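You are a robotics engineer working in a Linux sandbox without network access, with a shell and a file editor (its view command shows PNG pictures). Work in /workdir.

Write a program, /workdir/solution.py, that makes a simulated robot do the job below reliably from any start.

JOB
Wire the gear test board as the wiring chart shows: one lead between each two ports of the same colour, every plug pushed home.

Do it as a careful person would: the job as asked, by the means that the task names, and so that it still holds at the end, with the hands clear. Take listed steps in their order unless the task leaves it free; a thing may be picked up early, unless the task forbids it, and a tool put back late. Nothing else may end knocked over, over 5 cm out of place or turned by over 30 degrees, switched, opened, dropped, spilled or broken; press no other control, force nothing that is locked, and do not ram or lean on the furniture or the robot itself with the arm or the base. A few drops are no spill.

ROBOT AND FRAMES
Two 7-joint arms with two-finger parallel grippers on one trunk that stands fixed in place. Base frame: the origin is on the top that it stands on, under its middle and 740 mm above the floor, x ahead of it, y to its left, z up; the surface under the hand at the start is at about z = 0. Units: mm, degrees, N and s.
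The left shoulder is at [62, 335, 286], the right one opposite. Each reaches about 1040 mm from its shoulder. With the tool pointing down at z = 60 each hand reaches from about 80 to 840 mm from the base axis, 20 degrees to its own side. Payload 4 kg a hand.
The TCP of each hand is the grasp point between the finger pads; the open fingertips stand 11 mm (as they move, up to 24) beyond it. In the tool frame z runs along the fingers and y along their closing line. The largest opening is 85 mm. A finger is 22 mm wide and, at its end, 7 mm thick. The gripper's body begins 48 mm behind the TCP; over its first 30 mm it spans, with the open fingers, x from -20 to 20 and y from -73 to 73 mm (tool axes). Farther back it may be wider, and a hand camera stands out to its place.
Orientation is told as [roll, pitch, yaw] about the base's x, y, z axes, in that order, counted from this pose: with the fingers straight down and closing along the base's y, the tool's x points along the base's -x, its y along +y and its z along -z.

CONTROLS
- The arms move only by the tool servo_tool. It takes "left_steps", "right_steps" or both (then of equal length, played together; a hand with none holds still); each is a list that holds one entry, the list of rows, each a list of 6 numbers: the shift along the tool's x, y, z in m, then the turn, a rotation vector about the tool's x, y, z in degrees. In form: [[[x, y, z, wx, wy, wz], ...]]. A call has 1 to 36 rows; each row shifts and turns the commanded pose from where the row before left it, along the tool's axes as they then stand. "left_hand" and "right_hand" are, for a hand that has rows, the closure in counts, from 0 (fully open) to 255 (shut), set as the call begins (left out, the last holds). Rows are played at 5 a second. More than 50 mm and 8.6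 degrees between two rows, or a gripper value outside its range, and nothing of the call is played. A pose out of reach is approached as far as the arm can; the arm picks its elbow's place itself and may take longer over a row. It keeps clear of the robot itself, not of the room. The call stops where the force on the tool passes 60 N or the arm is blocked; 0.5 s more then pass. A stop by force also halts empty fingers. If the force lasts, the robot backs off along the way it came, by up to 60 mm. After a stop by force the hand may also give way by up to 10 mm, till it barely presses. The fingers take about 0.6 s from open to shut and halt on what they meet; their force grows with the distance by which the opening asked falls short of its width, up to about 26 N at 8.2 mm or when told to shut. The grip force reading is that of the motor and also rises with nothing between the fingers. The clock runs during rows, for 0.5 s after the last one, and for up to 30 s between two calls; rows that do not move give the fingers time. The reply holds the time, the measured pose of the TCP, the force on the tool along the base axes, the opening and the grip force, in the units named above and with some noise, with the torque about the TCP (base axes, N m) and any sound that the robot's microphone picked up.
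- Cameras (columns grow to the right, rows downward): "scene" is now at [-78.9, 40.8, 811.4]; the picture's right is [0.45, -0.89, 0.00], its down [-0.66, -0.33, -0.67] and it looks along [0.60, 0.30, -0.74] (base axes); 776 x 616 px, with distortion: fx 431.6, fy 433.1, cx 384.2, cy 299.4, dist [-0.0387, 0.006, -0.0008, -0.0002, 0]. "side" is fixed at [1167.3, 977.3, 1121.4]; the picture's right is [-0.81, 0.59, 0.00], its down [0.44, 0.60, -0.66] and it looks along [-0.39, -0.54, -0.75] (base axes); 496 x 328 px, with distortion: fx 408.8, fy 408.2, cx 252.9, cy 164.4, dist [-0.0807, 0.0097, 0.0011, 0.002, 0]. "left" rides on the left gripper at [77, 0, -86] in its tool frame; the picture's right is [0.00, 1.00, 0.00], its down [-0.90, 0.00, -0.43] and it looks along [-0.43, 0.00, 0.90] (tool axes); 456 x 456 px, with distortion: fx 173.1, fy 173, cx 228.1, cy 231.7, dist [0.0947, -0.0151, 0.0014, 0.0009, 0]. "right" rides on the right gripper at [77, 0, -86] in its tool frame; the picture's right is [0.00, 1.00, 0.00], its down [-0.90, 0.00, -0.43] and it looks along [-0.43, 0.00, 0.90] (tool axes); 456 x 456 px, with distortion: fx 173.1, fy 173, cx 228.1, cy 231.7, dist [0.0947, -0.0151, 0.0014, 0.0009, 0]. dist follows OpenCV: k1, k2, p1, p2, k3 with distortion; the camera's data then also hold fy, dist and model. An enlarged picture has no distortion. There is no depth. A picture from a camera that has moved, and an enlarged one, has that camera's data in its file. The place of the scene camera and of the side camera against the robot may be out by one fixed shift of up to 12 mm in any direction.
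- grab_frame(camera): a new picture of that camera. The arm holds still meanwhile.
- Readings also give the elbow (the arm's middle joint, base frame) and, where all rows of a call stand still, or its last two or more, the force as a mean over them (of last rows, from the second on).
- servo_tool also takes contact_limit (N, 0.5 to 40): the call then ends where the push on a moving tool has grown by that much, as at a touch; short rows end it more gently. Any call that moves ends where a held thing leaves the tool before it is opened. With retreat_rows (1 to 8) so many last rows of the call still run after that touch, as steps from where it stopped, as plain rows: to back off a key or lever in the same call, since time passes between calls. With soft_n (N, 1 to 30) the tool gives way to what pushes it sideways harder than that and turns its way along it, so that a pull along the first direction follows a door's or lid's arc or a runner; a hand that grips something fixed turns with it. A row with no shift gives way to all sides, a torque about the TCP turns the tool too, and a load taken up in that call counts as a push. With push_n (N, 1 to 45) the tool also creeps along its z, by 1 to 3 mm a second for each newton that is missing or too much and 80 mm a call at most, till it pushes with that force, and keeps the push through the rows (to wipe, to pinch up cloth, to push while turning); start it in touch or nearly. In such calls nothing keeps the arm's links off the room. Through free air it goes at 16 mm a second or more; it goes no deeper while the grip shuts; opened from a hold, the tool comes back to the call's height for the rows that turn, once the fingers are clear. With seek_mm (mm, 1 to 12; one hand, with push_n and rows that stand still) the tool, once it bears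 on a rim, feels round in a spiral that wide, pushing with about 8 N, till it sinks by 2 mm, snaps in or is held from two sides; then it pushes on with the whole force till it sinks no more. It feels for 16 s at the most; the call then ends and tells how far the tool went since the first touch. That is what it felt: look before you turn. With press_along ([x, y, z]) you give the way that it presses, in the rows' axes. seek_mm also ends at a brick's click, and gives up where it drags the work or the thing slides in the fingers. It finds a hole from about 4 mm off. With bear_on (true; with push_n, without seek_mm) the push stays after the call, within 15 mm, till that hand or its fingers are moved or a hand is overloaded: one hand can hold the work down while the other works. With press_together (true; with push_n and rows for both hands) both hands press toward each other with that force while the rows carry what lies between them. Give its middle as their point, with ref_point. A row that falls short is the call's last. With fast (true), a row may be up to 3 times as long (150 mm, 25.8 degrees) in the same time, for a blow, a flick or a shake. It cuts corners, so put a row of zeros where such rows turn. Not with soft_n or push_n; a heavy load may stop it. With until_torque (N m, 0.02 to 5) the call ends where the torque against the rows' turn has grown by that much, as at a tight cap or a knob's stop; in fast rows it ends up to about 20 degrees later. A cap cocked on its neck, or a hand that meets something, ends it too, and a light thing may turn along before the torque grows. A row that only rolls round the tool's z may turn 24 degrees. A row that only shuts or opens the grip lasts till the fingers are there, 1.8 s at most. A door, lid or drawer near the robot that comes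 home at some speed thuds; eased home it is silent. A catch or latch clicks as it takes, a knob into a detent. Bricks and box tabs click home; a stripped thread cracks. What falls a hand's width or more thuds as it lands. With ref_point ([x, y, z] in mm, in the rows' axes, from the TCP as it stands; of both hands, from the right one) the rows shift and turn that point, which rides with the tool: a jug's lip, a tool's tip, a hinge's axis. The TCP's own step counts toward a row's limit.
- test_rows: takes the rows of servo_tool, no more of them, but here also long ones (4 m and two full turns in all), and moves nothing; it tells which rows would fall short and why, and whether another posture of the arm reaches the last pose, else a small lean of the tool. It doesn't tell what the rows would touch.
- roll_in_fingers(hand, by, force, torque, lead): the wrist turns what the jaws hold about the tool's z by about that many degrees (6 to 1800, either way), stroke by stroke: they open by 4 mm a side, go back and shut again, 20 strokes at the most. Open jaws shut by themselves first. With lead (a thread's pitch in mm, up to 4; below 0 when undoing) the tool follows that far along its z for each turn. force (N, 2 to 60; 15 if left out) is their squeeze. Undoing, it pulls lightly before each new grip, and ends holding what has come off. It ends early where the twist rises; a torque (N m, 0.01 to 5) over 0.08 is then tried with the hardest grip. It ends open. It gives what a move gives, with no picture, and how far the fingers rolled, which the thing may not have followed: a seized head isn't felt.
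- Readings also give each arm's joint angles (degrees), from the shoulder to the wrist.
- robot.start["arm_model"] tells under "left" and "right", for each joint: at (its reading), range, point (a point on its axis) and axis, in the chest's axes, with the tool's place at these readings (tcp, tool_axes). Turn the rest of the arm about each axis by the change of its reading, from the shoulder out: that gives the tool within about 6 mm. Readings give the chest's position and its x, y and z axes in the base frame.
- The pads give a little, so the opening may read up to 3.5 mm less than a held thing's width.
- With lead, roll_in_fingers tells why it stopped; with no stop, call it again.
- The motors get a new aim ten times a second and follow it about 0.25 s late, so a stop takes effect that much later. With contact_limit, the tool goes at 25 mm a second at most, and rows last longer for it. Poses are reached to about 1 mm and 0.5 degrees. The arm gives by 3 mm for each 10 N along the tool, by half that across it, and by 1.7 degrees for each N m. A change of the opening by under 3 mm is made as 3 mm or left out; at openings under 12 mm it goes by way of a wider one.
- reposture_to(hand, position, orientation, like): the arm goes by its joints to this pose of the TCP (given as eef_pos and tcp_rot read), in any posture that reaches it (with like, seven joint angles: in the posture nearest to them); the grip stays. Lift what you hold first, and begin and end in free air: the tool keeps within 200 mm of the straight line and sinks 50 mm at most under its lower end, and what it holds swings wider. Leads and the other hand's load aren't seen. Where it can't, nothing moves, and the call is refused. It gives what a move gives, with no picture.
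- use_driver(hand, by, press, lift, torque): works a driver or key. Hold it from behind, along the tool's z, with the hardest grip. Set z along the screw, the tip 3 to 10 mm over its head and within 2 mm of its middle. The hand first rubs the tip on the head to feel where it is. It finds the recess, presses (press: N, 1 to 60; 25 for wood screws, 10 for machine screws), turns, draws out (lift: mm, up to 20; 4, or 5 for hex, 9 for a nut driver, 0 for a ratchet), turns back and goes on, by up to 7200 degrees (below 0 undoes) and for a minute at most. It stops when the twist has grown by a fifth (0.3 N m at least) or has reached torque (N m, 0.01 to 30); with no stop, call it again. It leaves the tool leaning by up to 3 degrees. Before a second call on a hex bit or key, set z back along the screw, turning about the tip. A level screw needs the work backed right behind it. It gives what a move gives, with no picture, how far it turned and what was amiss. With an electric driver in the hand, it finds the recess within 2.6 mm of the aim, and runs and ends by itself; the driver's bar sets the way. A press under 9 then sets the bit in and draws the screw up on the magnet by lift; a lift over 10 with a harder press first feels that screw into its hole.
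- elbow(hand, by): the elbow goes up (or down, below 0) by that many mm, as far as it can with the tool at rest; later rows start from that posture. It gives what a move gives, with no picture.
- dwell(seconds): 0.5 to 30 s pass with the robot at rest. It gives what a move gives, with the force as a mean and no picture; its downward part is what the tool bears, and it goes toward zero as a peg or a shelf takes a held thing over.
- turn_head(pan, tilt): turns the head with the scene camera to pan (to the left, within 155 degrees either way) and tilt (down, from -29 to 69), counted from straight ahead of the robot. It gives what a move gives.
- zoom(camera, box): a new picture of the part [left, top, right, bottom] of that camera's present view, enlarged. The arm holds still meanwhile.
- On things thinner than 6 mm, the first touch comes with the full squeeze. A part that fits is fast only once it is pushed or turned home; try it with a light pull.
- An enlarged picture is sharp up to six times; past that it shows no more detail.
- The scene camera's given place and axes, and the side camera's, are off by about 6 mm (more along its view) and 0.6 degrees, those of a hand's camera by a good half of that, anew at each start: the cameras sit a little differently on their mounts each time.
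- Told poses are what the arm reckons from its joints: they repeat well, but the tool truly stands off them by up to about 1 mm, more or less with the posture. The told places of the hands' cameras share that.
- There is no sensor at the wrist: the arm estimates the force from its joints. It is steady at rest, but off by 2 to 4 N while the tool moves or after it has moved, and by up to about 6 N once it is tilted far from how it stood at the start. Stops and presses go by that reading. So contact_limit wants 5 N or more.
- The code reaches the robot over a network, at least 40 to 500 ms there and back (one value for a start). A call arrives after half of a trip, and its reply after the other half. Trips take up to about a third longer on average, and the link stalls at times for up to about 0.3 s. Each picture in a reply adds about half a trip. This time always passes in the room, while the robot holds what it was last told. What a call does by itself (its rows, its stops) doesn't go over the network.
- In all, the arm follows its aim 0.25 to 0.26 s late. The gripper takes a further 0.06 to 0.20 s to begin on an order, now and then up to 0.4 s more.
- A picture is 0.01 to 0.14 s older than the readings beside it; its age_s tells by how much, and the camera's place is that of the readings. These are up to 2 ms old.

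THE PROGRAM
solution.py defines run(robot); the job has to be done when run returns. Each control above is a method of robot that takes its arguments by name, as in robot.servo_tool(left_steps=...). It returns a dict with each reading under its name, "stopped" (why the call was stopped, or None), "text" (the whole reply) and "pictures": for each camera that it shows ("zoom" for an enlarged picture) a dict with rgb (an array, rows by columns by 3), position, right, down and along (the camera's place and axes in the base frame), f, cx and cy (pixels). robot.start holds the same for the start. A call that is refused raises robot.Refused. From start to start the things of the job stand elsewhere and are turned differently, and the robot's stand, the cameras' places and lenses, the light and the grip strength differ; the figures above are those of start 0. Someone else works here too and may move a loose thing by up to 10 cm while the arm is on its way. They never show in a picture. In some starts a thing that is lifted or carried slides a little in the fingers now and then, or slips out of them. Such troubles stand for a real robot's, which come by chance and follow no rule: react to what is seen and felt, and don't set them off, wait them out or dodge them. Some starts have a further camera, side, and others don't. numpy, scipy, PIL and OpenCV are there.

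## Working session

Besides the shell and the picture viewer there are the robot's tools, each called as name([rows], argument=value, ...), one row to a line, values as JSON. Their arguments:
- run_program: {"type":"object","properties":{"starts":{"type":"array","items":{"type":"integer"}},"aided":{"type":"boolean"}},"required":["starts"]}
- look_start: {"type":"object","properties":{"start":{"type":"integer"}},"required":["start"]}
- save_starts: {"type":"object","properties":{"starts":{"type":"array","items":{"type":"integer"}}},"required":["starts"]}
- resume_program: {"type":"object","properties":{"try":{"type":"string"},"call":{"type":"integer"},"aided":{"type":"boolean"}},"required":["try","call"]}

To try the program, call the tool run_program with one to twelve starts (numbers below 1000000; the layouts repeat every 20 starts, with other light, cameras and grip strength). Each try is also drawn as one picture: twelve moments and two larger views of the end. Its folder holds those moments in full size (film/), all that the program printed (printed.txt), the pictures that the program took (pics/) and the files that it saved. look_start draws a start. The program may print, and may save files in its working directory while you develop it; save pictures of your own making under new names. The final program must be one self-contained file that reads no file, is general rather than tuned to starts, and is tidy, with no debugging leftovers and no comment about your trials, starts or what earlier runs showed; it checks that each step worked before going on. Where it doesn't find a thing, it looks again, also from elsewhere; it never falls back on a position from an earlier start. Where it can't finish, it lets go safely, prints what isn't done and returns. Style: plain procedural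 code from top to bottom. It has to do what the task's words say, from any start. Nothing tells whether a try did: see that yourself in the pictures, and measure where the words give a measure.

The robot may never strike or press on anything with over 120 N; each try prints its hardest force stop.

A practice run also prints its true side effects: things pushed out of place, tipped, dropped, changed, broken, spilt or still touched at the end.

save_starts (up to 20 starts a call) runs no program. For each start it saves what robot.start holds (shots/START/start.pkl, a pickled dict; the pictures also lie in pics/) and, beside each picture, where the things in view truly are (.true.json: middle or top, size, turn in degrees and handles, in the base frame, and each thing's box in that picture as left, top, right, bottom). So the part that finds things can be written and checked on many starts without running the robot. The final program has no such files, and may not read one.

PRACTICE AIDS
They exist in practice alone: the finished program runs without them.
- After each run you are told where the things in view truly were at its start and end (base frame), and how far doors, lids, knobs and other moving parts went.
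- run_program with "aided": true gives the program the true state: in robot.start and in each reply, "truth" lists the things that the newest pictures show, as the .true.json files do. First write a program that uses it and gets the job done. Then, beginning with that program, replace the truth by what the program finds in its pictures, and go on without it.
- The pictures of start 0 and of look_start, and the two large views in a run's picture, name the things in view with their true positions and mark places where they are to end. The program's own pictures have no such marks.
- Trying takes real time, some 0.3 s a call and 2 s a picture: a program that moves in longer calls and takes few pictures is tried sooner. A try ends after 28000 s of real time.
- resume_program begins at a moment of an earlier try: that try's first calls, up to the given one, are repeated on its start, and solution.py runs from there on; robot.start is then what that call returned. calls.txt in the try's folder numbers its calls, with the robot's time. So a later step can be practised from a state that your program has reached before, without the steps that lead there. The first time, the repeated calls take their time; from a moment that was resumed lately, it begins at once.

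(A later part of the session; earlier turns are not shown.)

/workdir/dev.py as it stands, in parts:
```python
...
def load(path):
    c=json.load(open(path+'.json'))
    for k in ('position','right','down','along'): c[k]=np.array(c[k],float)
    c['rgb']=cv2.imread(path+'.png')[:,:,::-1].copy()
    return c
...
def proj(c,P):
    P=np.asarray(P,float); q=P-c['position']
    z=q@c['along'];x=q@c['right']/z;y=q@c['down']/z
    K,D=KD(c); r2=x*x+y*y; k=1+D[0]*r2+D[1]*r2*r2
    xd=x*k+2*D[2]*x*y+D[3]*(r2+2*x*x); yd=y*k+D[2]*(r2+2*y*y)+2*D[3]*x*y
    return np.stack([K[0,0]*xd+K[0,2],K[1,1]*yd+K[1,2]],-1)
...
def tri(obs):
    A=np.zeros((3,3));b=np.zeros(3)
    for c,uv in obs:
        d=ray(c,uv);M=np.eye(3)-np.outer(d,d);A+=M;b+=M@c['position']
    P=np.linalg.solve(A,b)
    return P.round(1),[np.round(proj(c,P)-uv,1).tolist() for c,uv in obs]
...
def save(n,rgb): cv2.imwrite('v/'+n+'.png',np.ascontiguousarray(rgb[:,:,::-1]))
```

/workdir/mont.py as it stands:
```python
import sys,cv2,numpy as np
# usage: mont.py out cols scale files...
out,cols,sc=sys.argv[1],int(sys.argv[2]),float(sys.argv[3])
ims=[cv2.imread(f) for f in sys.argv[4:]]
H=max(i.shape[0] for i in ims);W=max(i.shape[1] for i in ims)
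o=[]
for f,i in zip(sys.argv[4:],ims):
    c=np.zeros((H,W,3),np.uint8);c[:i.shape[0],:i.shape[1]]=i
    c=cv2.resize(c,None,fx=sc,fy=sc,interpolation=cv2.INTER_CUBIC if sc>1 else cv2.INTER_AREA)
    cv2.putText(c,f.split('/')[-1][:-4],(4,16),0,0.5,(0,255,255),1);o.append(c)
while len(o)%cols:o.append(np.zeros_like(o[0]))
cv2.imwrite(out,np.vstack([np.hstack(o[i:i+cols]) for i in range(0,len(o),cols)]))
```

View /workdir/v/a.png

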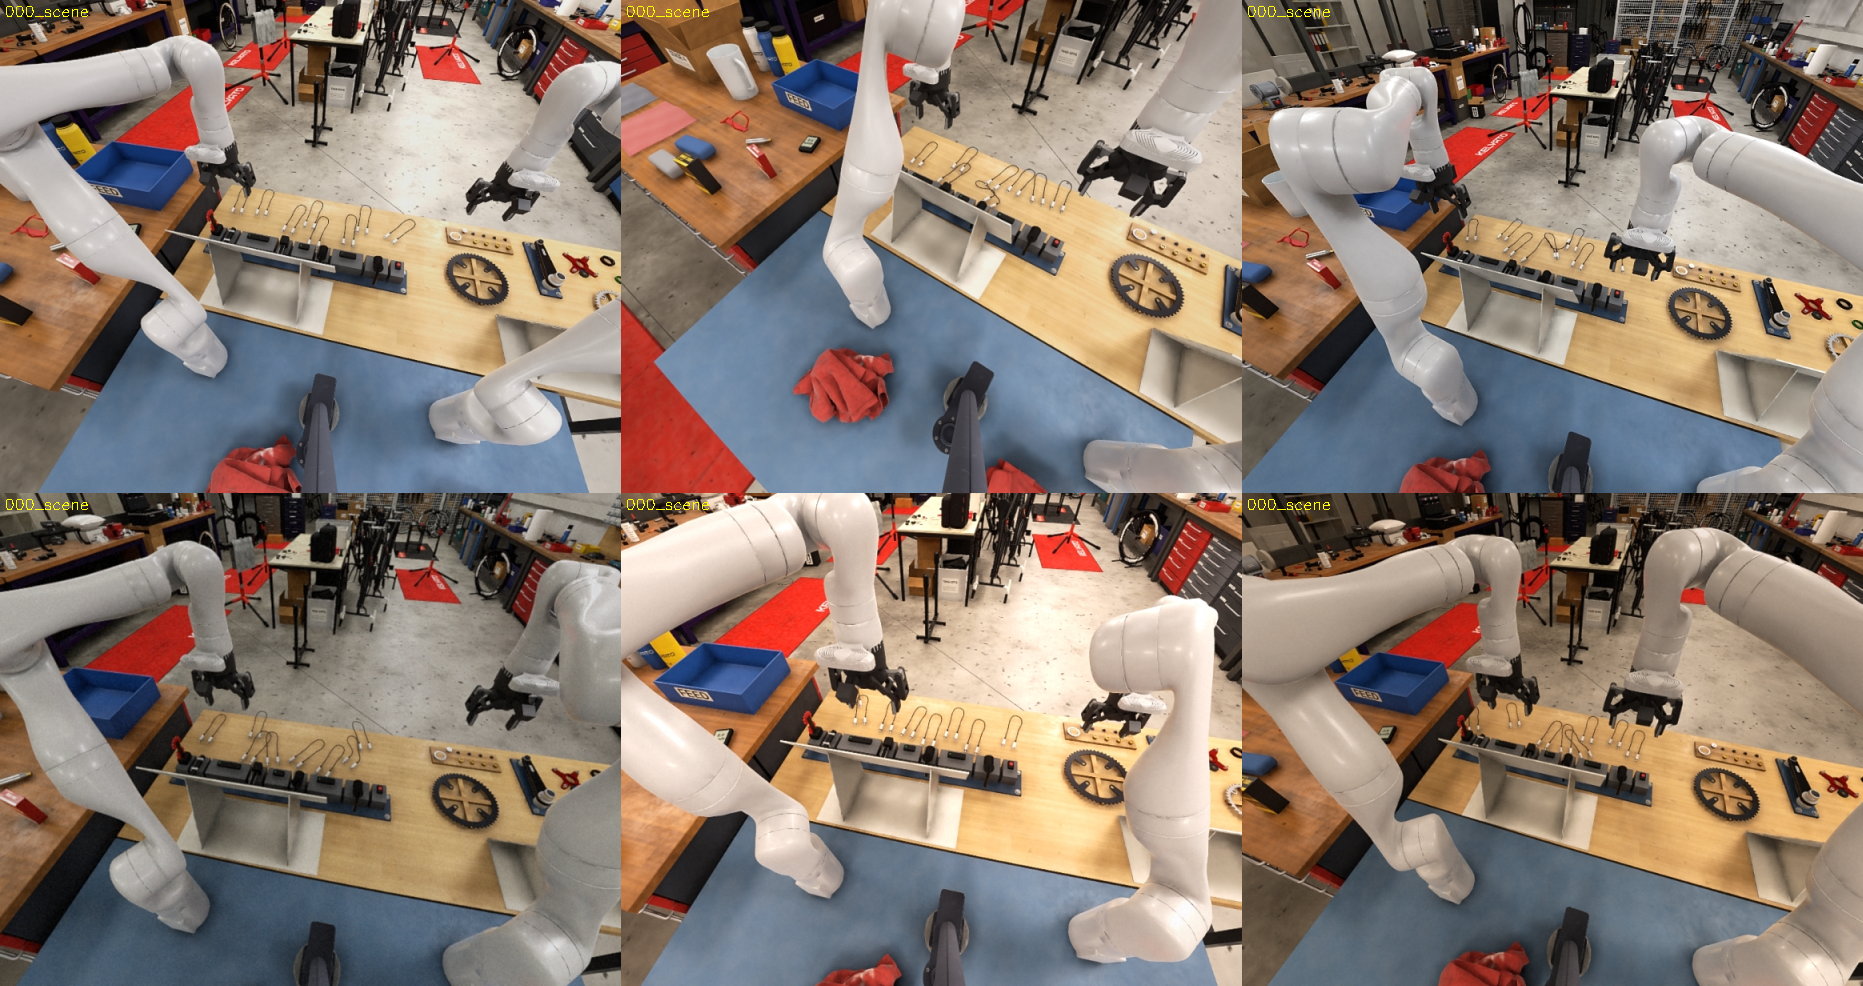

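```bash
cd /workdir; cat > base.py <<'E'
import numpy as np, pickle, cv2
from scipy.spatial.transform import Rotation as Rot
R0=np.diag([-1.,1.,-1.])
def rpy(r): return Rot.from_euler('xyz',r,degrees=True).as_matrix()@R0
def tool(yaw,lean=0,roll=0):
    # yaw 0: camera on +x side (tool x = +x); lean>0: fingers point toward -tool x (the board)
    return Rot.from_euler('ZYX',[yaw,lean,roll],degrees=True).as_matrix()@np.diag([1.,-1.,-1.])
def pose(r,h): return np.array(r[h+'_eef_pos'],float), rpy(r[h+'_tcp_rot'])
def rows(p0,R_0,p1,R1,step=30,ang=7):
    rv=Rot.from_matrix(R_0.T@R1).as_rotvec()
    n=int(max(1,np.ceil(np.linalg.norm(p1-p0)/step),np.ceil(np.degrees(np.linalg.norm(rv))/ang)))
    out=[];R=R_0
    for i in range(n):
        out.append([*(R.T@(p1-p0)/n/1000),*np.degrees(rv/n)])
        R=R@Rot.from_rotvec(rv/n).as_matrix()
    return [[float(v) for v in r] for r in out]
S={}
def show(r,h,tag=''):
    extra=[l for l in r['text'].split('\n') if not l.startswith(('left_','right_','chest','head','time_s','left joints','right joints'))]
    print(tag,h,r['time_s'],r[h+'_eef_pos'],r[h+'_tcp_rot'],'F',r[h+'_wrist_force'],'T',r[h+'_ft_torque'],'op',r[h+'_opening'],r[h+'_grasp_force'],'q',r[h+'_joint angles'],'el',r[h+'_elbow'],r['stopped'],extra)
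def go(h,p,R=None,step=30,grip=None,**kw):
    p0,R_0=pose(S['r'],h)
    if R is None: R=R_0
    if grip is not None: kw[h+'_hand']=grip
    S['r']=S['robot'].servo_tool(**{h+'_steps':[rows(p0,R_0,np.array(p,float),R,step)]},**kw)
    show(S['r'],h); return S['r']
def raw(h,rw,grip=None,**kw):
    if grip is not None: kw[h+'_hand']=grip
    S['r']=S['robot'].servo_tool(**{h+'_steps':[rw]},**kw)
    show(S['r'],h,'raw'); return S['r']
def grab(c): return S['robot'].grab_frame(camera=c)['pictures'][c]
def zoom(c,box): return S['robot'].zoom(camera=c,box=[int(b) for b in box])['pictures']['zoom']
def zat(h,P,half):
    p,R=pose(S['r'],h); q=R.T@(np.array(P,float)-p)-[77,0,-86]
    x,y,z=q[1],q@[-.903,0,-.43],q@[-.43,0,.903]
    u,v=228+173*x/z,232+173*y/z
    return zoom(h,[max(0,u-half),max(0,v-half),min(456,u+half),min(456,v+half)])
E
cat base.py > solution.py; cat >> solution.py <<'E'
def run(robot):
    S['r']=robot.start; S['robot']=robot
    go('right',[450,-400,400])
    go('left',[560,450,340],tool(90))
    go('left',[620,450,250],tool(0))
    for i in range(2): raw('left',[[0,0,0,0,0,0]]*2)
    grab('left')
    go('left',[640,560,150],tool(0,10)); grab('left'); zat('left',[540,600,30],76)
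    go('left',[620,450,60],tool(0,10)); grab('left'); zat('left',[540,450,30],76); zat('left',[540,450,30],38)
    go('left',[620,300,60],tool(0,10)); grab('left'); zat('left',[540,300,30],76)
    go('left',[600,180,60],tool(0,0)); grab('left'); zat('left',[540,180,30],76)
    go('left',[599,295,60],tool(-2),grip=170); grab('left'); zat('left',[599,295,6],38)
    go('left',[599,295,14],tool(-2),step=10); grab('left'); zat('left',[599,295,6],38)
    zoom('side',[240,150,320,203])
    go('left',[599,295,0],tool(-2),step=2,contact_limit=6); grab('left')
    raw('left',[[0,0,-.001,0,0,0]])
    raw('left',[[0,0,0,0,0,0]]*3,grip=255)
    zat('left',[599,295,6],38)
    go('left',[590,295,30],tool(0),step=10); grab('left'); zat('left',[570,295,30],38)
    zoom('side',[240,150,320,203])
E
```

```text
(no output)
```

run_program(starts=[0])

```text
start 0: the program ran to its end; ended at 39 s after 35 calls; force stops 0; side effects: eg plug8 is still touched; picture: runs/003_start0/film.png
truly, at the start (base frame, mm): gear lead middle [735.0, -34.0, 2.0]; white plug middle [643.0, -52.0, 6.0], turned 89.0 degrees; white plug middle [643.0, -13.0, 6.0], turned 89.0 degrees; gear lead middle [691.0, 133.0, 2.0]; white plug middle [622.0, 67.0, 6.0], turned 122.0 degrees; white plug middle [603.0, 101.0, 6.0], turned 122.0 degrees; gear lead middle [738.0, 180.0, 3.0]; white plug middle [645.0, 166.0, 6.0], turned 89.0 degrees; white plug middle [646.0, 204.0, 5.0], turned 86.0 degrees; gear lead middle [691.0, 272.0, 2.0]; white plug middle [598.0, 257.0, 6.0], turned 88.0 degrees; white plug middle [599.0, 295.0, 6.0], turned 88.0 degrees; gear lead middle [745.0, 365.0, 2.0]; white plug middle [656.0, 333.0, 6.0], turned 98.0 degrees; white plug middle [651.0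, 370.0, 6.0], turned 98.0 degrees; gear lead middle [773.0, 441.0, 2.0]
truly, at the end (base frame, mm): gear lead middle [735.0, -34.0, 2.0]; white plug middle [643.0, -52.0, 6.0], turned 89.0 degrees; white plug middle [643.0, -13.0, 6.0], turned 89.0 degrees; gear lead middle [691.0, 133.0, 2.0]; white plug middle [622.0, 67.0, 6.0], turned 122.0 degrees; white plug middle [603.0, 101.0, 6.0], turned 122.0 degrees; gear lead middle [738.0, 180.0, 3.0]; white plug middle [645.0, 166.0, 6.0], turned 89.0 degrees; white plug middle [646.0, 204.0, 5.0], turned 86.0 degrees; gear lead middle [686.0, 276.0, 3.0]; white plug middle [598.0, 257.0, 6.0], turned 88.0 degrees; white plug middle [590.0, 295.0, 11.0], turned 90.0 degrees; gear lead middle [745.0, 365.0, 2.0]; white plug middle [656.0, 333.0, 6.0], turned 98.0 degrees; white plug middle [651.0, 370.0, 6.0], turned 98.0 degrees; gear lead middle [773.0, 441.0, 2.0]
[620.1, 449.3, 249.7] [0.1, 0.2, -179.9] F [1.7, 0.5, -0.7] T [-0.18, 0.19, -0.02] op 85.3 0.0 q [-7.0, 38.6, 10.6, 61.9, -6.8, 79.9, 16.5] el [321.1, 368.0, 613.9] None []
raw left 14.0 [620.1, 449.3, 249.6] [0.1, 0.2, -179.9] F [1.7, 0.5, -0.8] T [-0.18, 0.18, -0.02] op 85.3 0.1 q [-7.0, 38.6, 10.6, 61.9, -6.8, 79.9, 16.5] el [321.1, 368.0, 613.9] None []
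 left 16.3 [638.8, 561.3, 149.7] [0.0, -10.5, 180.0] F [2.4, -0.4, -0.8] T [0.13, 0.15, 0.09] op 85.3 0.1 q [-16.8, 60.0, 11.4, 38.0, -5.7, 92.3, 23.7] el [407.9, 441.2, 495.2] None []
 left 18.9 [620.4, 449.0, 60.6] [-0.3, -10.1, 180.0] F [0.9, 0.6, 0.0] T [-0.08, 0.19, 0.01] op 85.3 0.1 q [-5.6, 56.6, 11.8, 62.9, -7.7, 71.0, 16.3] el [409.9, 370.0, 516.0] None []
 left 21.9 [619.8, 300.2, 61.1] [0.0, -9.8, -179.9] F [1.8, 1.6, -0.6] T [-0.21, 0.37, -0.1] op 85.3 0.0 q [7.6, 54.9, 10.4, 66.6, -9.3, 69.1, 3.2] el [402.0, 290.0, 527.1] None []
 left 24.5 [600.4, 181.0, 59.8] [0.2, 0.1, -179.8] F [0.6, 1.4, 0.3] T [-0.01, 0.16, -0.19] op 85.3 0.1 q [21.0, 48.4, 10.4, 80.6, -10.1, 51.7, -8.0] el [356.1, 222.1, 564.0] None []
 left 26.8 [599.0, 293.9, 60.0] [0.3, 0.0, 177.8] F [1.0, 0.0, -0.1] T [0.06, -0.09, -0.11] op 28.9 0.1 q [9.3, 46.3, 10.1, 85.4, -10.1, 49.2, 6.5] el [362.1, 285.8, 575.9] None []
 left 30.0 [600.1, 294.6, 22.9] [-0.1, 0.0, 178.0] F [-3.2, 1.2, 16.8] T [-0.23, 0.19, 0.15] op 30.7 1.5 q [9.3, 49.9, 9.7, 86.1, -10.4, 44.9, 6.4] el [378.9, 282.9, 556.0] None []
 left 32.6 [599.9, 294.8, 23.8] [-0.1, 0.0, 177.9] F [0.4, 2.2, 1.8] T [-0.32, 0.16, -0.16] op 23.9 0.0 q [9.3, 49.8, 9.7, 86.1, -10.3, 45.0, 6.4] el [378.9, 284.1, 556.9] stopped in row 3 (left hand): the force on the tool changed by as much as was asked; the commanded pose now lies on the row's line, as far along as the tool got ["stopped in row 3 (left hand): the force on the tool changed by as much as was asked; the commanded pose now lies on the row's line, as far along as the tool got"]
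raw left 34.0 [599.8, 295.0, 24.6] [-0.1, 0.0, 177.9] F [1.1, 1.7, 0.3] T [-0.23, 0.07, -0.14] op 28.1 0.0 q [9.2, 49.7, 9.7, 86.1, -10.3, 45.0, 6.4] el [377.9, 284.0, 556.8] None []
raw left 35.6 [599.7, 295.2, 24.4] [-0.1, 0.0, 177.9] F [1.2, 0.6, 1.1] T [-0.08, 0.09, -0.11] op 10.9 25.5 q [9.2, 49.7, 9.7, 86.2, -10.3, 45.0, 6.4] el [377.9, 284.0, 556.8] None []
 left 37.4 [589.8, 295.4, 30.1] [-0.1, 0.0, -179.9] F [1.6, 0.4, 0.8] T [0.0, 0.22, -0.18] op 10.9 25.7 q [9.7, 48.3, 10.2, 88.3, -10.8, 44.4, 4.8] el [371.1, 283.0, 565.0] None []
```

```bash
cd /workdir; d=runs/003_start0/pics; ls $d/*.png | wc -l; head -4 runs/003_start0/printed.txt; python3 mont.py v/a.png 4 1 $(ls $d/*.png | grep -v 000_ | head -12);  python3 mont.py v/b.png 4 1 $(ls $d/*.png | grep -v 000_ | tail -n +13)
```

```text
24
 right 4.9 [450.0, -399.5, 399.3] [0.0, -0.1, 0.0] F [-1.3, 2.1, 0.5] T [-0.34, -0.25, 0.0] op 85.3 0.0 q [-49.0, 18.4, -56.0, 75.6, 15.1, 93.6, 175.3] el [138.0, -432.2, 687.0] None []
 left 8.3 [560.2, 451.1, 339.4] [0.1, -0.1, -90.1] F [-0.1, 1.5, -0.6] T [-0.28, -0.04, -0.09] op 85.3 0.1 q [3.7, 29.9, 32.7, 63.9, -15.7, 90.2, -64.5] el [273.0, 323.0, 649.1] None []
 left 11.6 [620.4, 449.2, 249.1] [0.1, 0.1, 179.9] F [1.6, 0.5, -0.6] T [-0.17, 0.13, 0.01] op 85.3 0.0 q [-7.0, 38.7, 10.6, 61.8, -6.8, 80.0, 16.7] el [321.1, 368.0, 613.9] None []
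raw left 12.8 [620.1, 449.3, 249.7] [0.1, 0.2, -179.9] F [1.7, 0.5, -0.7] T [-0.18, 0.19, -0.02] op 85.3 0.0 q [-7.0, 38.6, 10.6, 61.9, -6.8, 79.9, 16.5] el [321.1, 368.0, 613.9] None []
```

View /workdir/v/a.png

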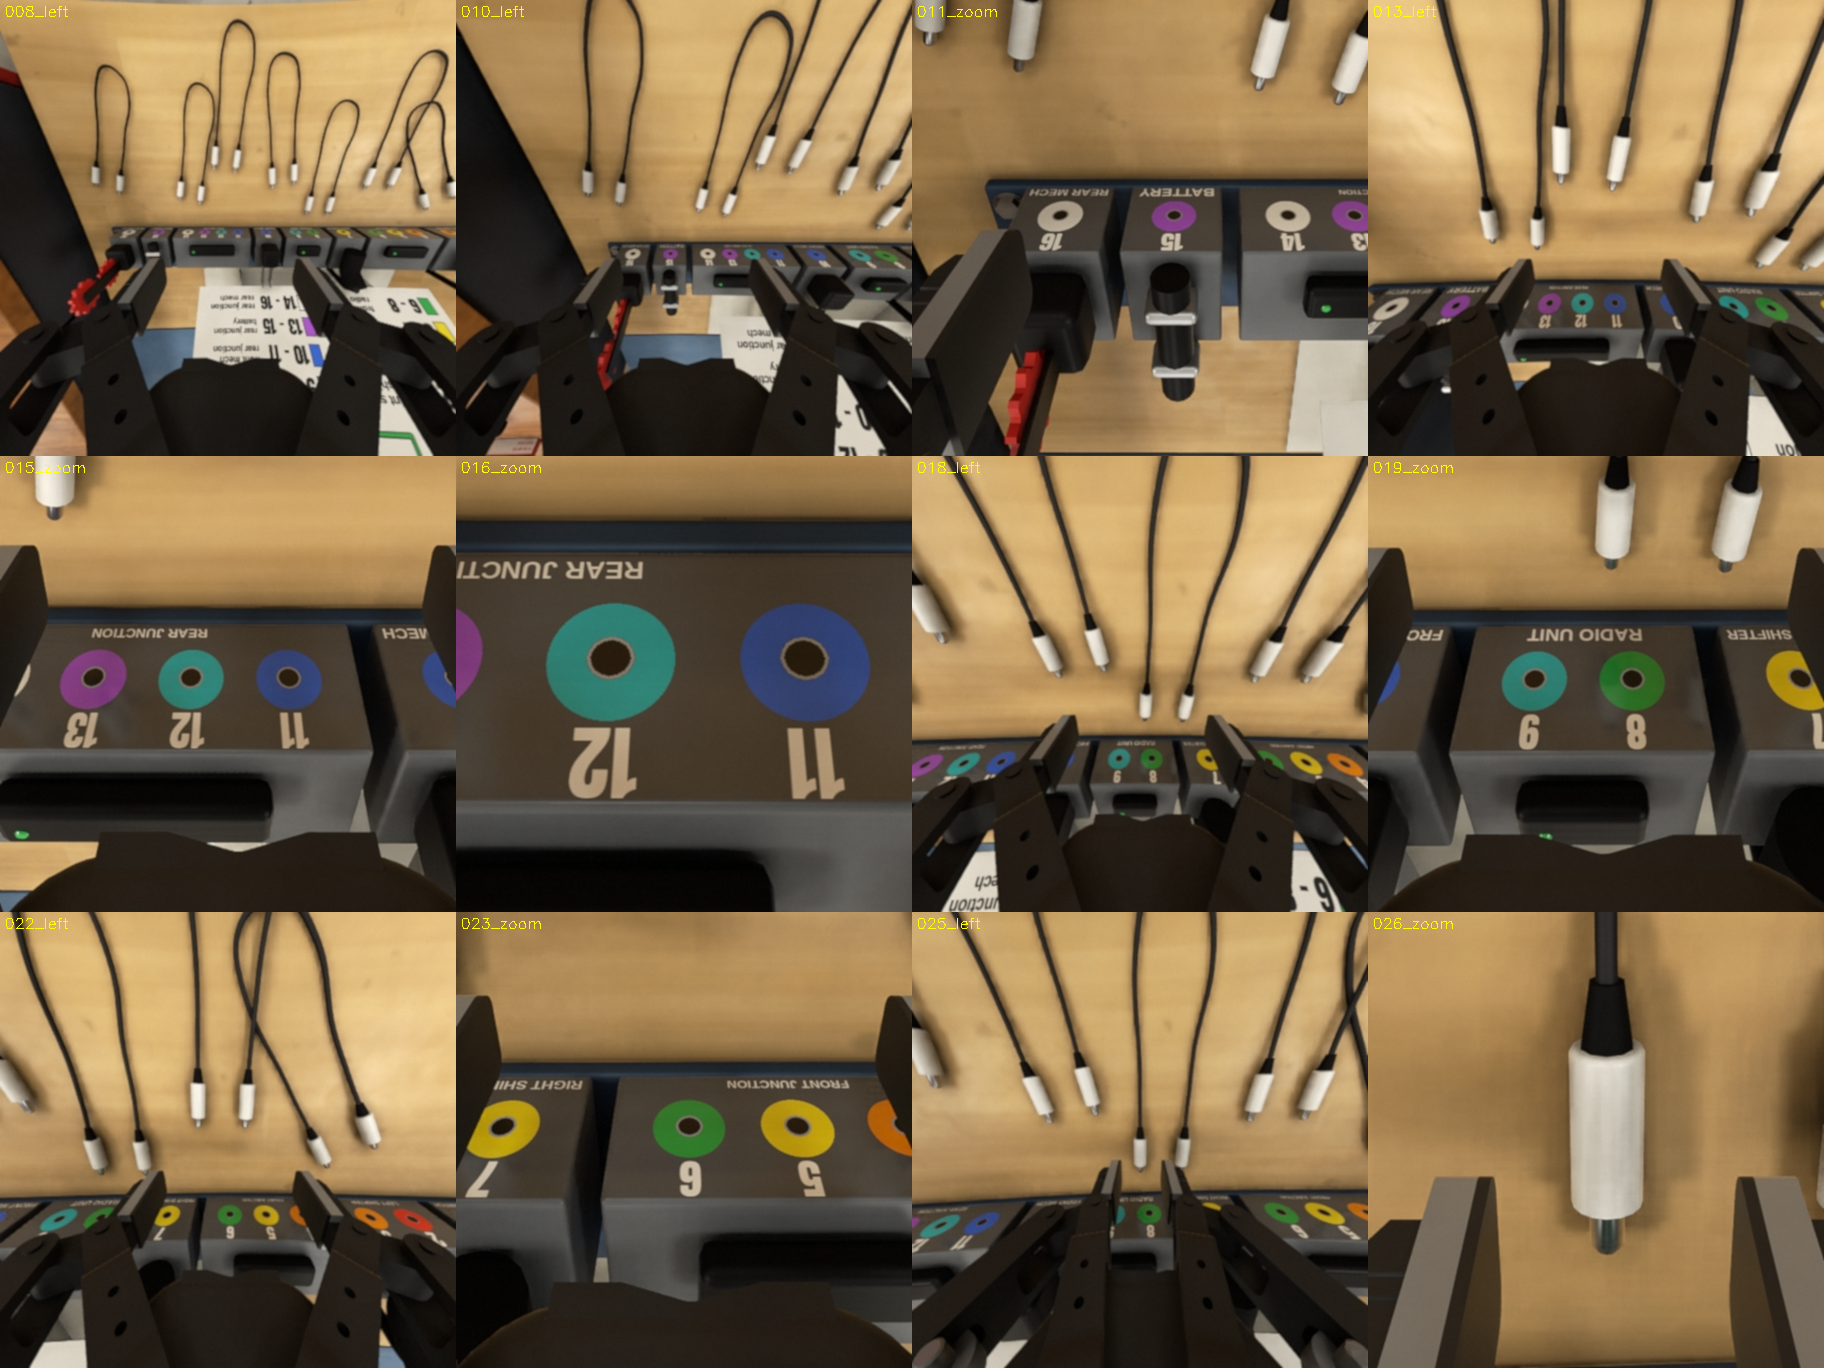

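View /workdir/v/b.png

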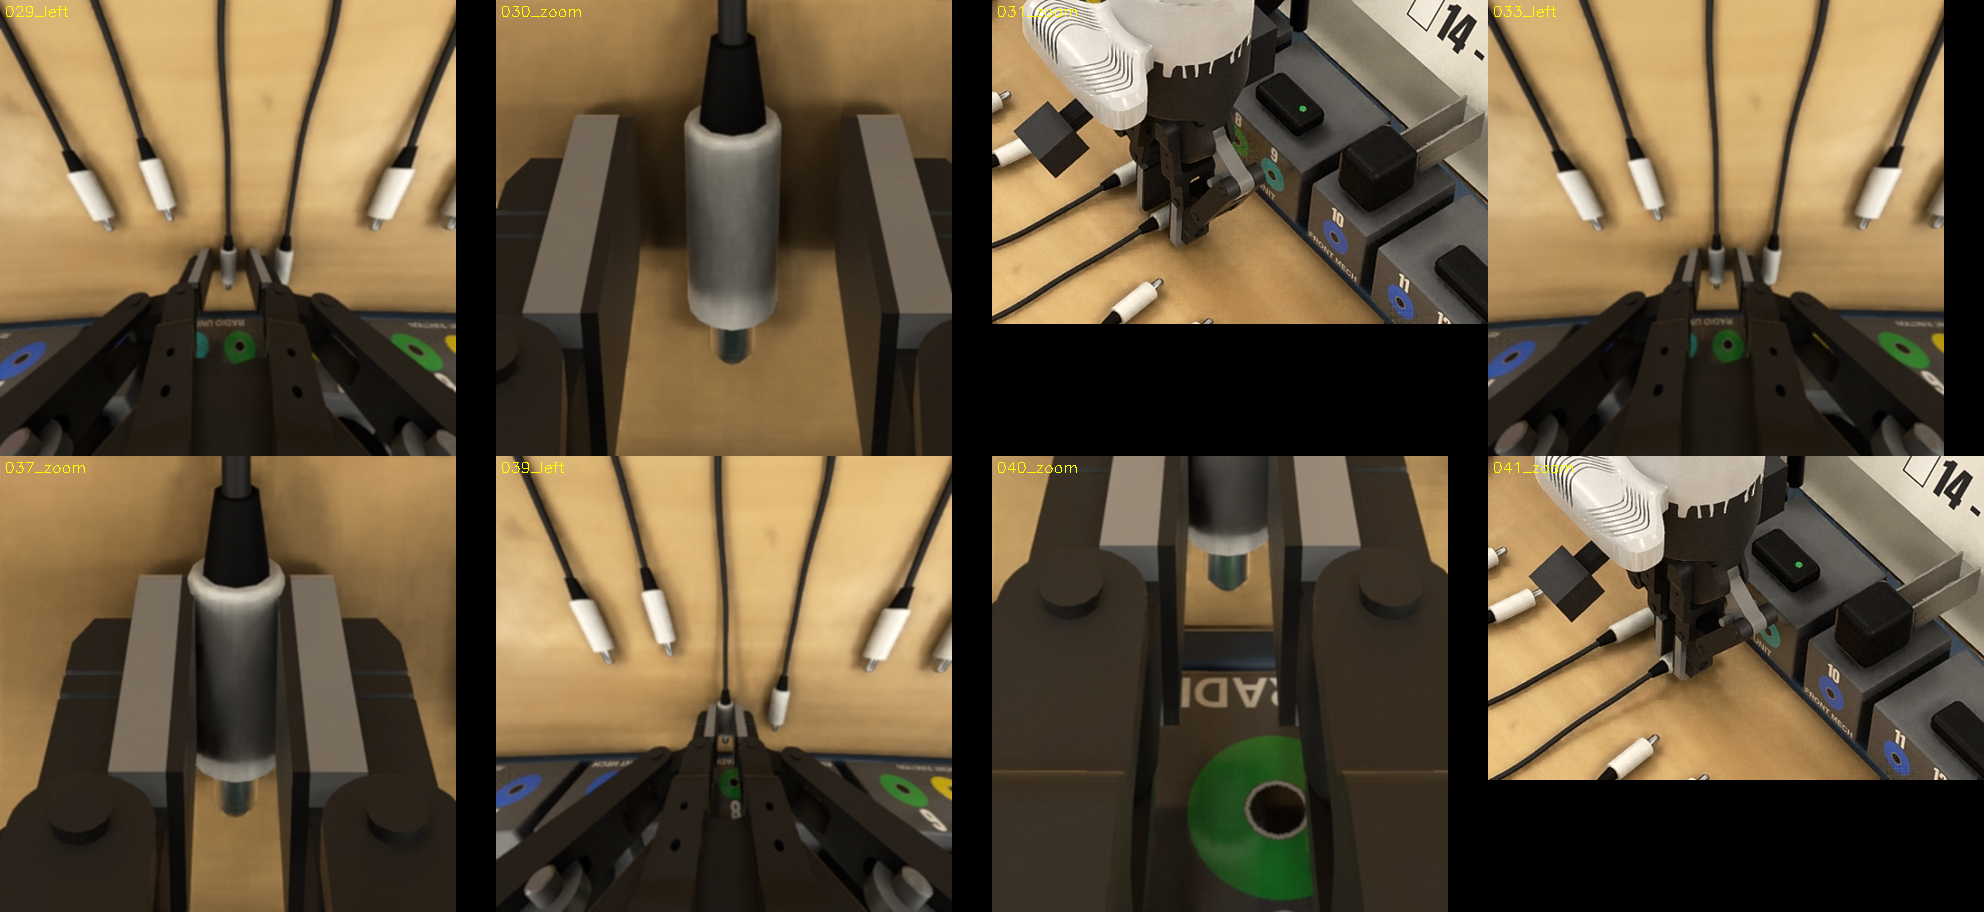

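```bash
cd /workdir; cat >> dev.py <<'E'
def plane(c,o,u,v,nu,nv,s):
    a=(np.arange(int(nu*s))+.5)/s-nu/2;b=(np.arange(int(nv*s))+.5)/s-nv/2
    P=np.asarray(o,float)+a[None,:,None]*np.asarray(u,float)+b[:,None,None]*np.asarray(v,float)
    uv=proj(c,P).astype(np.float32)
    return cv2.remap(c['rgb'],uv[...,0],uv[...,1],cv2.INTER_CUBIC)
E
python3 - <<'E'
from dev import *
d='runs/003_start0/pics/'
L=lambda n:load(d+n)
print('p12',tri([(L('016_zoom'),(610-456,657-456)),(L('010_left'),(752-456,254)),(L('008_left'),(220,233)),(L('018_left'),(964-912,763-456))]))
print('p9',tri([(L('019_zoom'),(1534-1368,679-456)),(L('022_left'),(59,1219-912)),(L('013_left'),(1731-1368,306)),(L('008_left'),(295,233))]))
print('p8',tri([(L('019_zoom'),(1632-1368,679-456)),(L('040_zoom'),(1277-992,809-456)),(L('013_left'),(1771-1368,310))]))
print('p6',tri([(L('023_zoom'),(689-456,1126-912)),(L('018_left'),(1273-912,760-456)),(L('029_left'),(416,350))]))
for n in ['019_zoom','026_zoom','037_zoom','040_zoom']:
    c=L(n);print(n,{k:v for k,v in c.items() if k!='rgb'})
ims=[plane(L('019_zoom'),[535,300,30],[0,1,0],[0,0,-1],100,70,8),plane(L('016_zoom'),[535,440,30],[0,1,0],[0,0,-1],100,70,8)]
ims2=[plane(L('026_zoom'),[599,295,5.5],[1,0,0],[0,-1,0],100,30,8),plane(L('037_zoom'),[599,295,5.5],[1,0,0],[0,-1,0],100,30,8)]
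im=np.vstack([np.hstack(ims),np.hstack(ims2)])
for x in range(0,1600,80): im[::4,x]=(255,0,0)
for y in list(range(40,560,80))+[680]: im[y,::4]=(255,0,0)
save('a',im)
E
```

```text
p12 (array([551.7, 464.2,  31.7]), [[-4.1, 4.0], [-1.1, 0.3], [0.8, -1.0], [0.6, 0.9]])
p9 (array([552. , 322. ,  31.9]), [[-1.2, 2.4], [1.9, -0.0], [0.2, 1.0], [-0.3, -0.9]])
p8 (array([553. , 289.2,  32.5]), [[0.4, 2.2], [-1.1, 2.9], [-0.4, -1.2]])
p6 (array([556.2, 179.2,  34.1]), [[1.2, -3.0], [-1.7, 1.6], [2.2, -1.1]])
019_zoom {'position': array([710.2, 301.5, 133.3]), 'right': array([ 0.0018, -1.    ,  0.0022]), 'down': array([-8.164e-01, -3.000e-04,  5.775e-01]), 'along': array([-0.5775, -0.0029, -0.8164]), 'f': 528.1, 'cx': 228.5, 'cy': 11.3, 'age_s': 0.118}
026_zoom {'position': array([676.1, 292.4, 146.7]), 'right': array([-0.037 , -0.9993,  0.0025]), 'down': array([-0.9019,  0.0345,  0.4305]), 'along': array([-0.4303,  0.0136, -0.9026]), 'f': 1044.2, 'cx': 240.4, 'cy': 167.0, 'age_s': 0.107}
037_zoom {'position': array([676.2, 292.8, 111.3]), 'right': array([-0.0362, -0.9993, -0.0034]), 'down': array([-0.9018,  0.0312,  0.431 ]), 'along': array([-0.4307,  0.0187, -0.9023]), 'f': 1043.2, 'cx': 228.5, 'cy': 24.7, 'age_s': 0.113}
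040_zoom {'position': array([666.9, 295.7, 116.6]), 'right': array([ 0.0012, -1.    , -0.0031]), 'down': array([-0.9027, -0.0024,  0.4304]), 'along': array([-0.4304,  0.0022, -0.9027]), 'f': 1047.3, 'cx': 228.5, 'cy': -202.7, 'age_s': 0.108}
```

View /workdir/v/a.png

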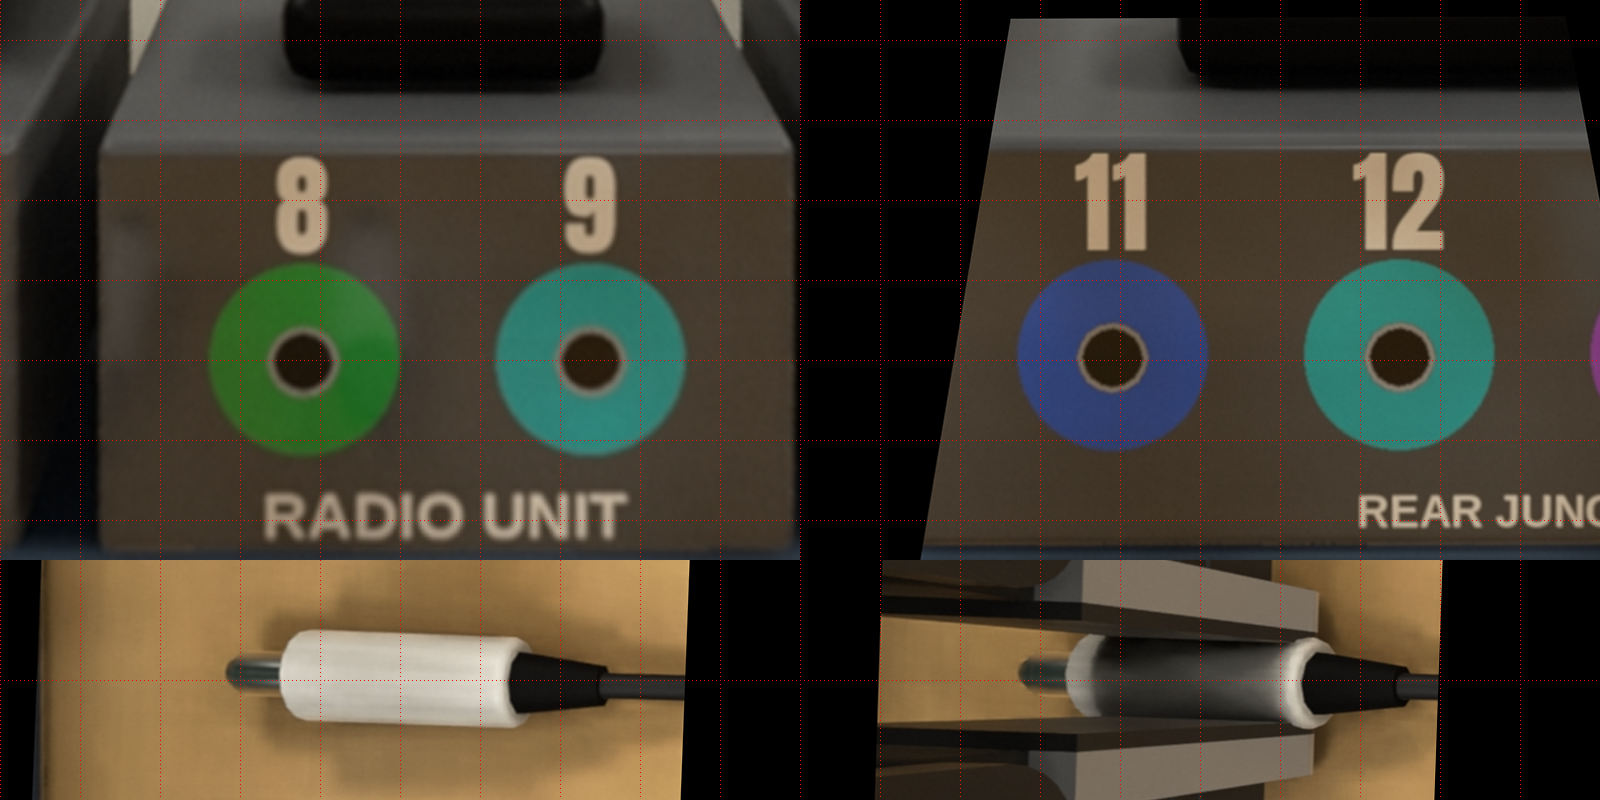

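```bash
cd /workdir; cat base.py > solution.py; cat >> solution.py <<'E'
def settle(h,p,R):
    go(h,p,R,step=15)
    go(h,p,R,step=15)
def run(robot):
    S['r']=robot.start; S['robot']=robot
    go('right',[450,-400,400])
    go('left',[560,450,340],tool(90))
    go('left',[620,450,250],tool(0))
    for p,R,t in [([620,580,90],tool(0,15),600),([620,470,90],tool(0,15),480),([620,350,90],tool(0,15),350),([620,230,90],tool(0,15),230),([610,120,90],tool(0,10),120),
                  ([600,350,90],tool(45,15),300),([600,260,90],tool(-45,15),300),([640,300,90],tool(0,30),300),([620,300,160],tool(0,-10),300)]:
        go('left',p,R); zat('left',[552,t,30],70)
    go('left',[620,300,120],tool(0)); zoom('left',[150,230,306,386])
    raw('left',[[0,0,0,0,0,0]]*4,grip=255); zoom('left',[190,230,266,306]); grab('left')
    go('left',[604,295,45],tool(-2),grip=185)
    go('left',[604,295,20],tool(-2),step=3,contact_limit=5)
    raw('left',[[0,0,-.001,0,0,0]])
    raw('left',[[0,0,0,0,0,0]]*3,grip=255)
    zoom('left',[190,230,266,306])
    z=S['r']['left_eef_pos'][2]+26.5
    settle('left',[586,289.5,z],tool(0))
    zoom('left',[190,230,266,306])
    for i in range(14):
        raw('left',[[-.0015,0,0,0,0,0]]+[[0,0,0,0,0,0]]*2)
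        if i%3==2: zoom('left',[190,230,266,306])
    zoom('side',[240,150,320,203])
    raw('left',[[.002,0,0,0,0,0]]+[[0,0,0,0,0,0]]*2)
    raw('left',[[0,0,0,0,0,0]]*3,grip=190)
    zoom('left',[190,230,266,306])
    raw('left',[[0,0,-.01,0,0,0]]*4)
    zat('left',[570,289,32],38)
    go('left',[640,300,200],tool(0),grip=0); zat('left',[620,289,0],110)
    zoom('side',[200,130,360,236])
E
```

```text
(no output)
```

run_program(starts=[0])

```text
start 0: the program ran to its end; ended at 80 s after 61 calls; force stops 0; side effects: none; picture: runs/004_start0/film.png
truly, at the start (base frame, mm): gear lead middle [735.0, -34.0, 2.0]; white plug middle [643.0, -52.0, 6.0], turned 89.0 degrees; white plug middle [643.0, -13.0, 6.0], turned 89.0 degrees; gear lead middle [691.0, 133.0, 2.0]; white plug middle [622.0, 67.0, 6.0], turned 122.0 degrees; white plug middle [603.0, 101.0, 6.0], turned 122.0 degrees; gear lead middle [738.0, 180.0, 3.0]; white plug middle [645.0, 166.0, 6.0], turned 89.0 degrees; white plug middle [646.0, 204.0, 5.0], turned 86.0 degrees; gear lead middle [691.0, 272.0, 2.0]; white plug middle [598.0, 257.0, 6.0], turned 88.0 degrees; white plug middle [599.0, 295.0, 6.0], turned 88.0 degrees; gear lead middle [745.0, 365.0, 2.0]; white plug middle [656.0, 333.0, 6.0], turned 98.0 degrees; white plug middle [651.0, 370.0, 6.0], turned 98.0 degrees; gear lead middle [773.0, 441.0, 2.0]
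truly, at the end (base frame, mm): gear lead middle [735.0, -34.0, 2.0]; white plug middle [643.0, -52.0, 6.0], turned 89.0 degrees; white plug middle [643.0, -13.0, 6.0], turned 89.0 degrees; gear lead middle [691.0, 133.0, 2.0]; white plug middle [622.0, 67.0, 6.0], turned 122.0 degrees; white plug middle [603.0, 101.0, 6.0], turned 122.0 degrees; gear lead middle [738.0, 180.0, 3.0]; white plug middle [645.0, 166.0, 6.0], turned 89.0 degrees; white plug middle [646.0, 204.0, 5.0], turned 86.0 degrees; gear lead middle [674.0, 285.0, 6.0]; white plug middle [598.0, 256.0, 6.0], turned 88.0 degrees; white plug middle [572.0, 289.0, 27.0], turned 90.0 degrees; gear lead middle [745.0, 365.0, 2.0]; white plug middle [656.0, 333.0, 6.0], turned 98.0 degrees; white plug middle [651.0, 370.0, 6.0], turned 98.0 degrees; gear lead middle [773.0, 441.0, 2.0]
[576.3, 289.3, 51.9] [0.1, 1.0, 179.9] F [9.6, 0.3, -2.7] T [0.09, 0.02, -0.29] op 10.9 26.0 q [9.3, 44.3, 8.2, 91.9, -8.4, 43.5, 2.6] el [351.0, 288.0, 586.1] None ['hardest press of base, trunk or arm so far: 55 N', 'stops so far: 1']
raw left 65.7 [576.2, 289.3, 52.0] [0.1, 1.1, 179.9] F [10.9, 0.7, -3.4] T [0.11, -0.01, -0.3] op 10.9 25.7 q [9.4, 44.2, 8.2, 92.1, -8.4, 43.2, 2.6] el [351.0, 288.0, 586.9] None ['hardest press of base, trunk or arm so far: 55 N', 'stops so far: 1']
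raw left 67.1 [576.2, 289.3, 52.1] [0.1, 1.4, 180.0] F [12.7, 0.4, -4.7] T [0.11, -0.1, -0.26] op 10.9 26.0 q [9.3, 44.0, 8.2, 92.4, -8.4, 42.8, 2.7] el [349.9, 287.9, 587.9] None ['hardest press of base, trunk or arm so far: 55 N', 'stops so far: 1']
raw left 68.5 [576.1, 289.3, 52.1] [0.1, 1.5, 179.9] F [13.8, 1.1, -3.6] T [0.09, -0.11, -0.28] op 10.9 26.1 q [9.4, 44.0, 8.2, 92.5, -8.4, 42.7, 2.6] el [349.9, 287.9, 587.9] None ['hardest press of base, trunk or arm so far: 55 N', 'stops so far: 1']
raw left 70.2 [575.8, 289.4, 52.2] [0.1, 1.9, 180.0] F [17.9, 0.7, -4.7] T [0.19, -0.26, -0.35] op 10.9 26.1 q [9.4, 43.8, 8.2, 93.0, -8.4, 42.0, 2.6] el [349.1, 287.9, 589.1] None ['hardest press of base, trunk or arm so far: 55 N', 'stops so far: 1']
raw left 71.6 [575.7, 289.5, 52.3] [0.2, 2.1, 180.0] F [19.8, 0.1, -6.0] T [0.2, -0.32, -0.29] op 10.9 25.7 q [9.4, 43.6, 8.1, 93.3, -8.5, 41.6, 2.7] el [348.1, 288.0, 590.0] None ['hardest press of base, trunk or arm so far: 55 N', 'stops so far: 1']
raw left 73.4 [575.7, 289.5, 52.2] [0.1, 1.9, 180.0] F [17.9, 0.8, -5.5] T [0.22, -0.28, -0.25] op 10.9 26.1 q [9.4, 43.7, 8.2, 93.0, -8.4, 41.9, 2.6] el [349.0, 287.9, 589.1] None ['hardest press of base, trunk or arm so far: 55 N', 'stops so far: 1']
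raw left 75.4 [575.4, 289.4, 52.7] [0.1, 1.9, 180.0] F [1.5, 0.7, 0.4] T [0.06, 0.18, -0.27] op 21.6 0.0 q [9.4, 43.7, 8.1, 93.0, -8.4, 42.0, 2.6] el [348.2, 288.0, 589.0] None ['hardest press of base, trunk or arm so far: 55 N', 'stops so far: 1']
raw left 77.4 [566.6, 289.4, 91.4] [0.1, 0.1, 179.9] F [0.6, -0.1, -0.8] T [0.07, 0.02, -0.2] op 21.6 0.0 q [9.7, 40.1, 8.6, 91.3, -7.5, 49.1, 1.9] el [328.9, 289.9, 607.0] None ['hardest press of base, trunk or arm so far: 55 N', 'stops so far: 1']
 left 79.6 [640.8, 300.4, 199.6] [0.1, 0.1, 179.9] F [1.5, 1.0, -0.2] T [-0.28, 0.18, -0.25] op 85.3 0.0 q [7.3, 41.7, 9.4, 65.3, -6.6, 73.4, 1.6] el [339.2, 300.0, 599.0] None ['hardest press of base, trunk or arm so far: 55 N', 'stops so far: 1']
```

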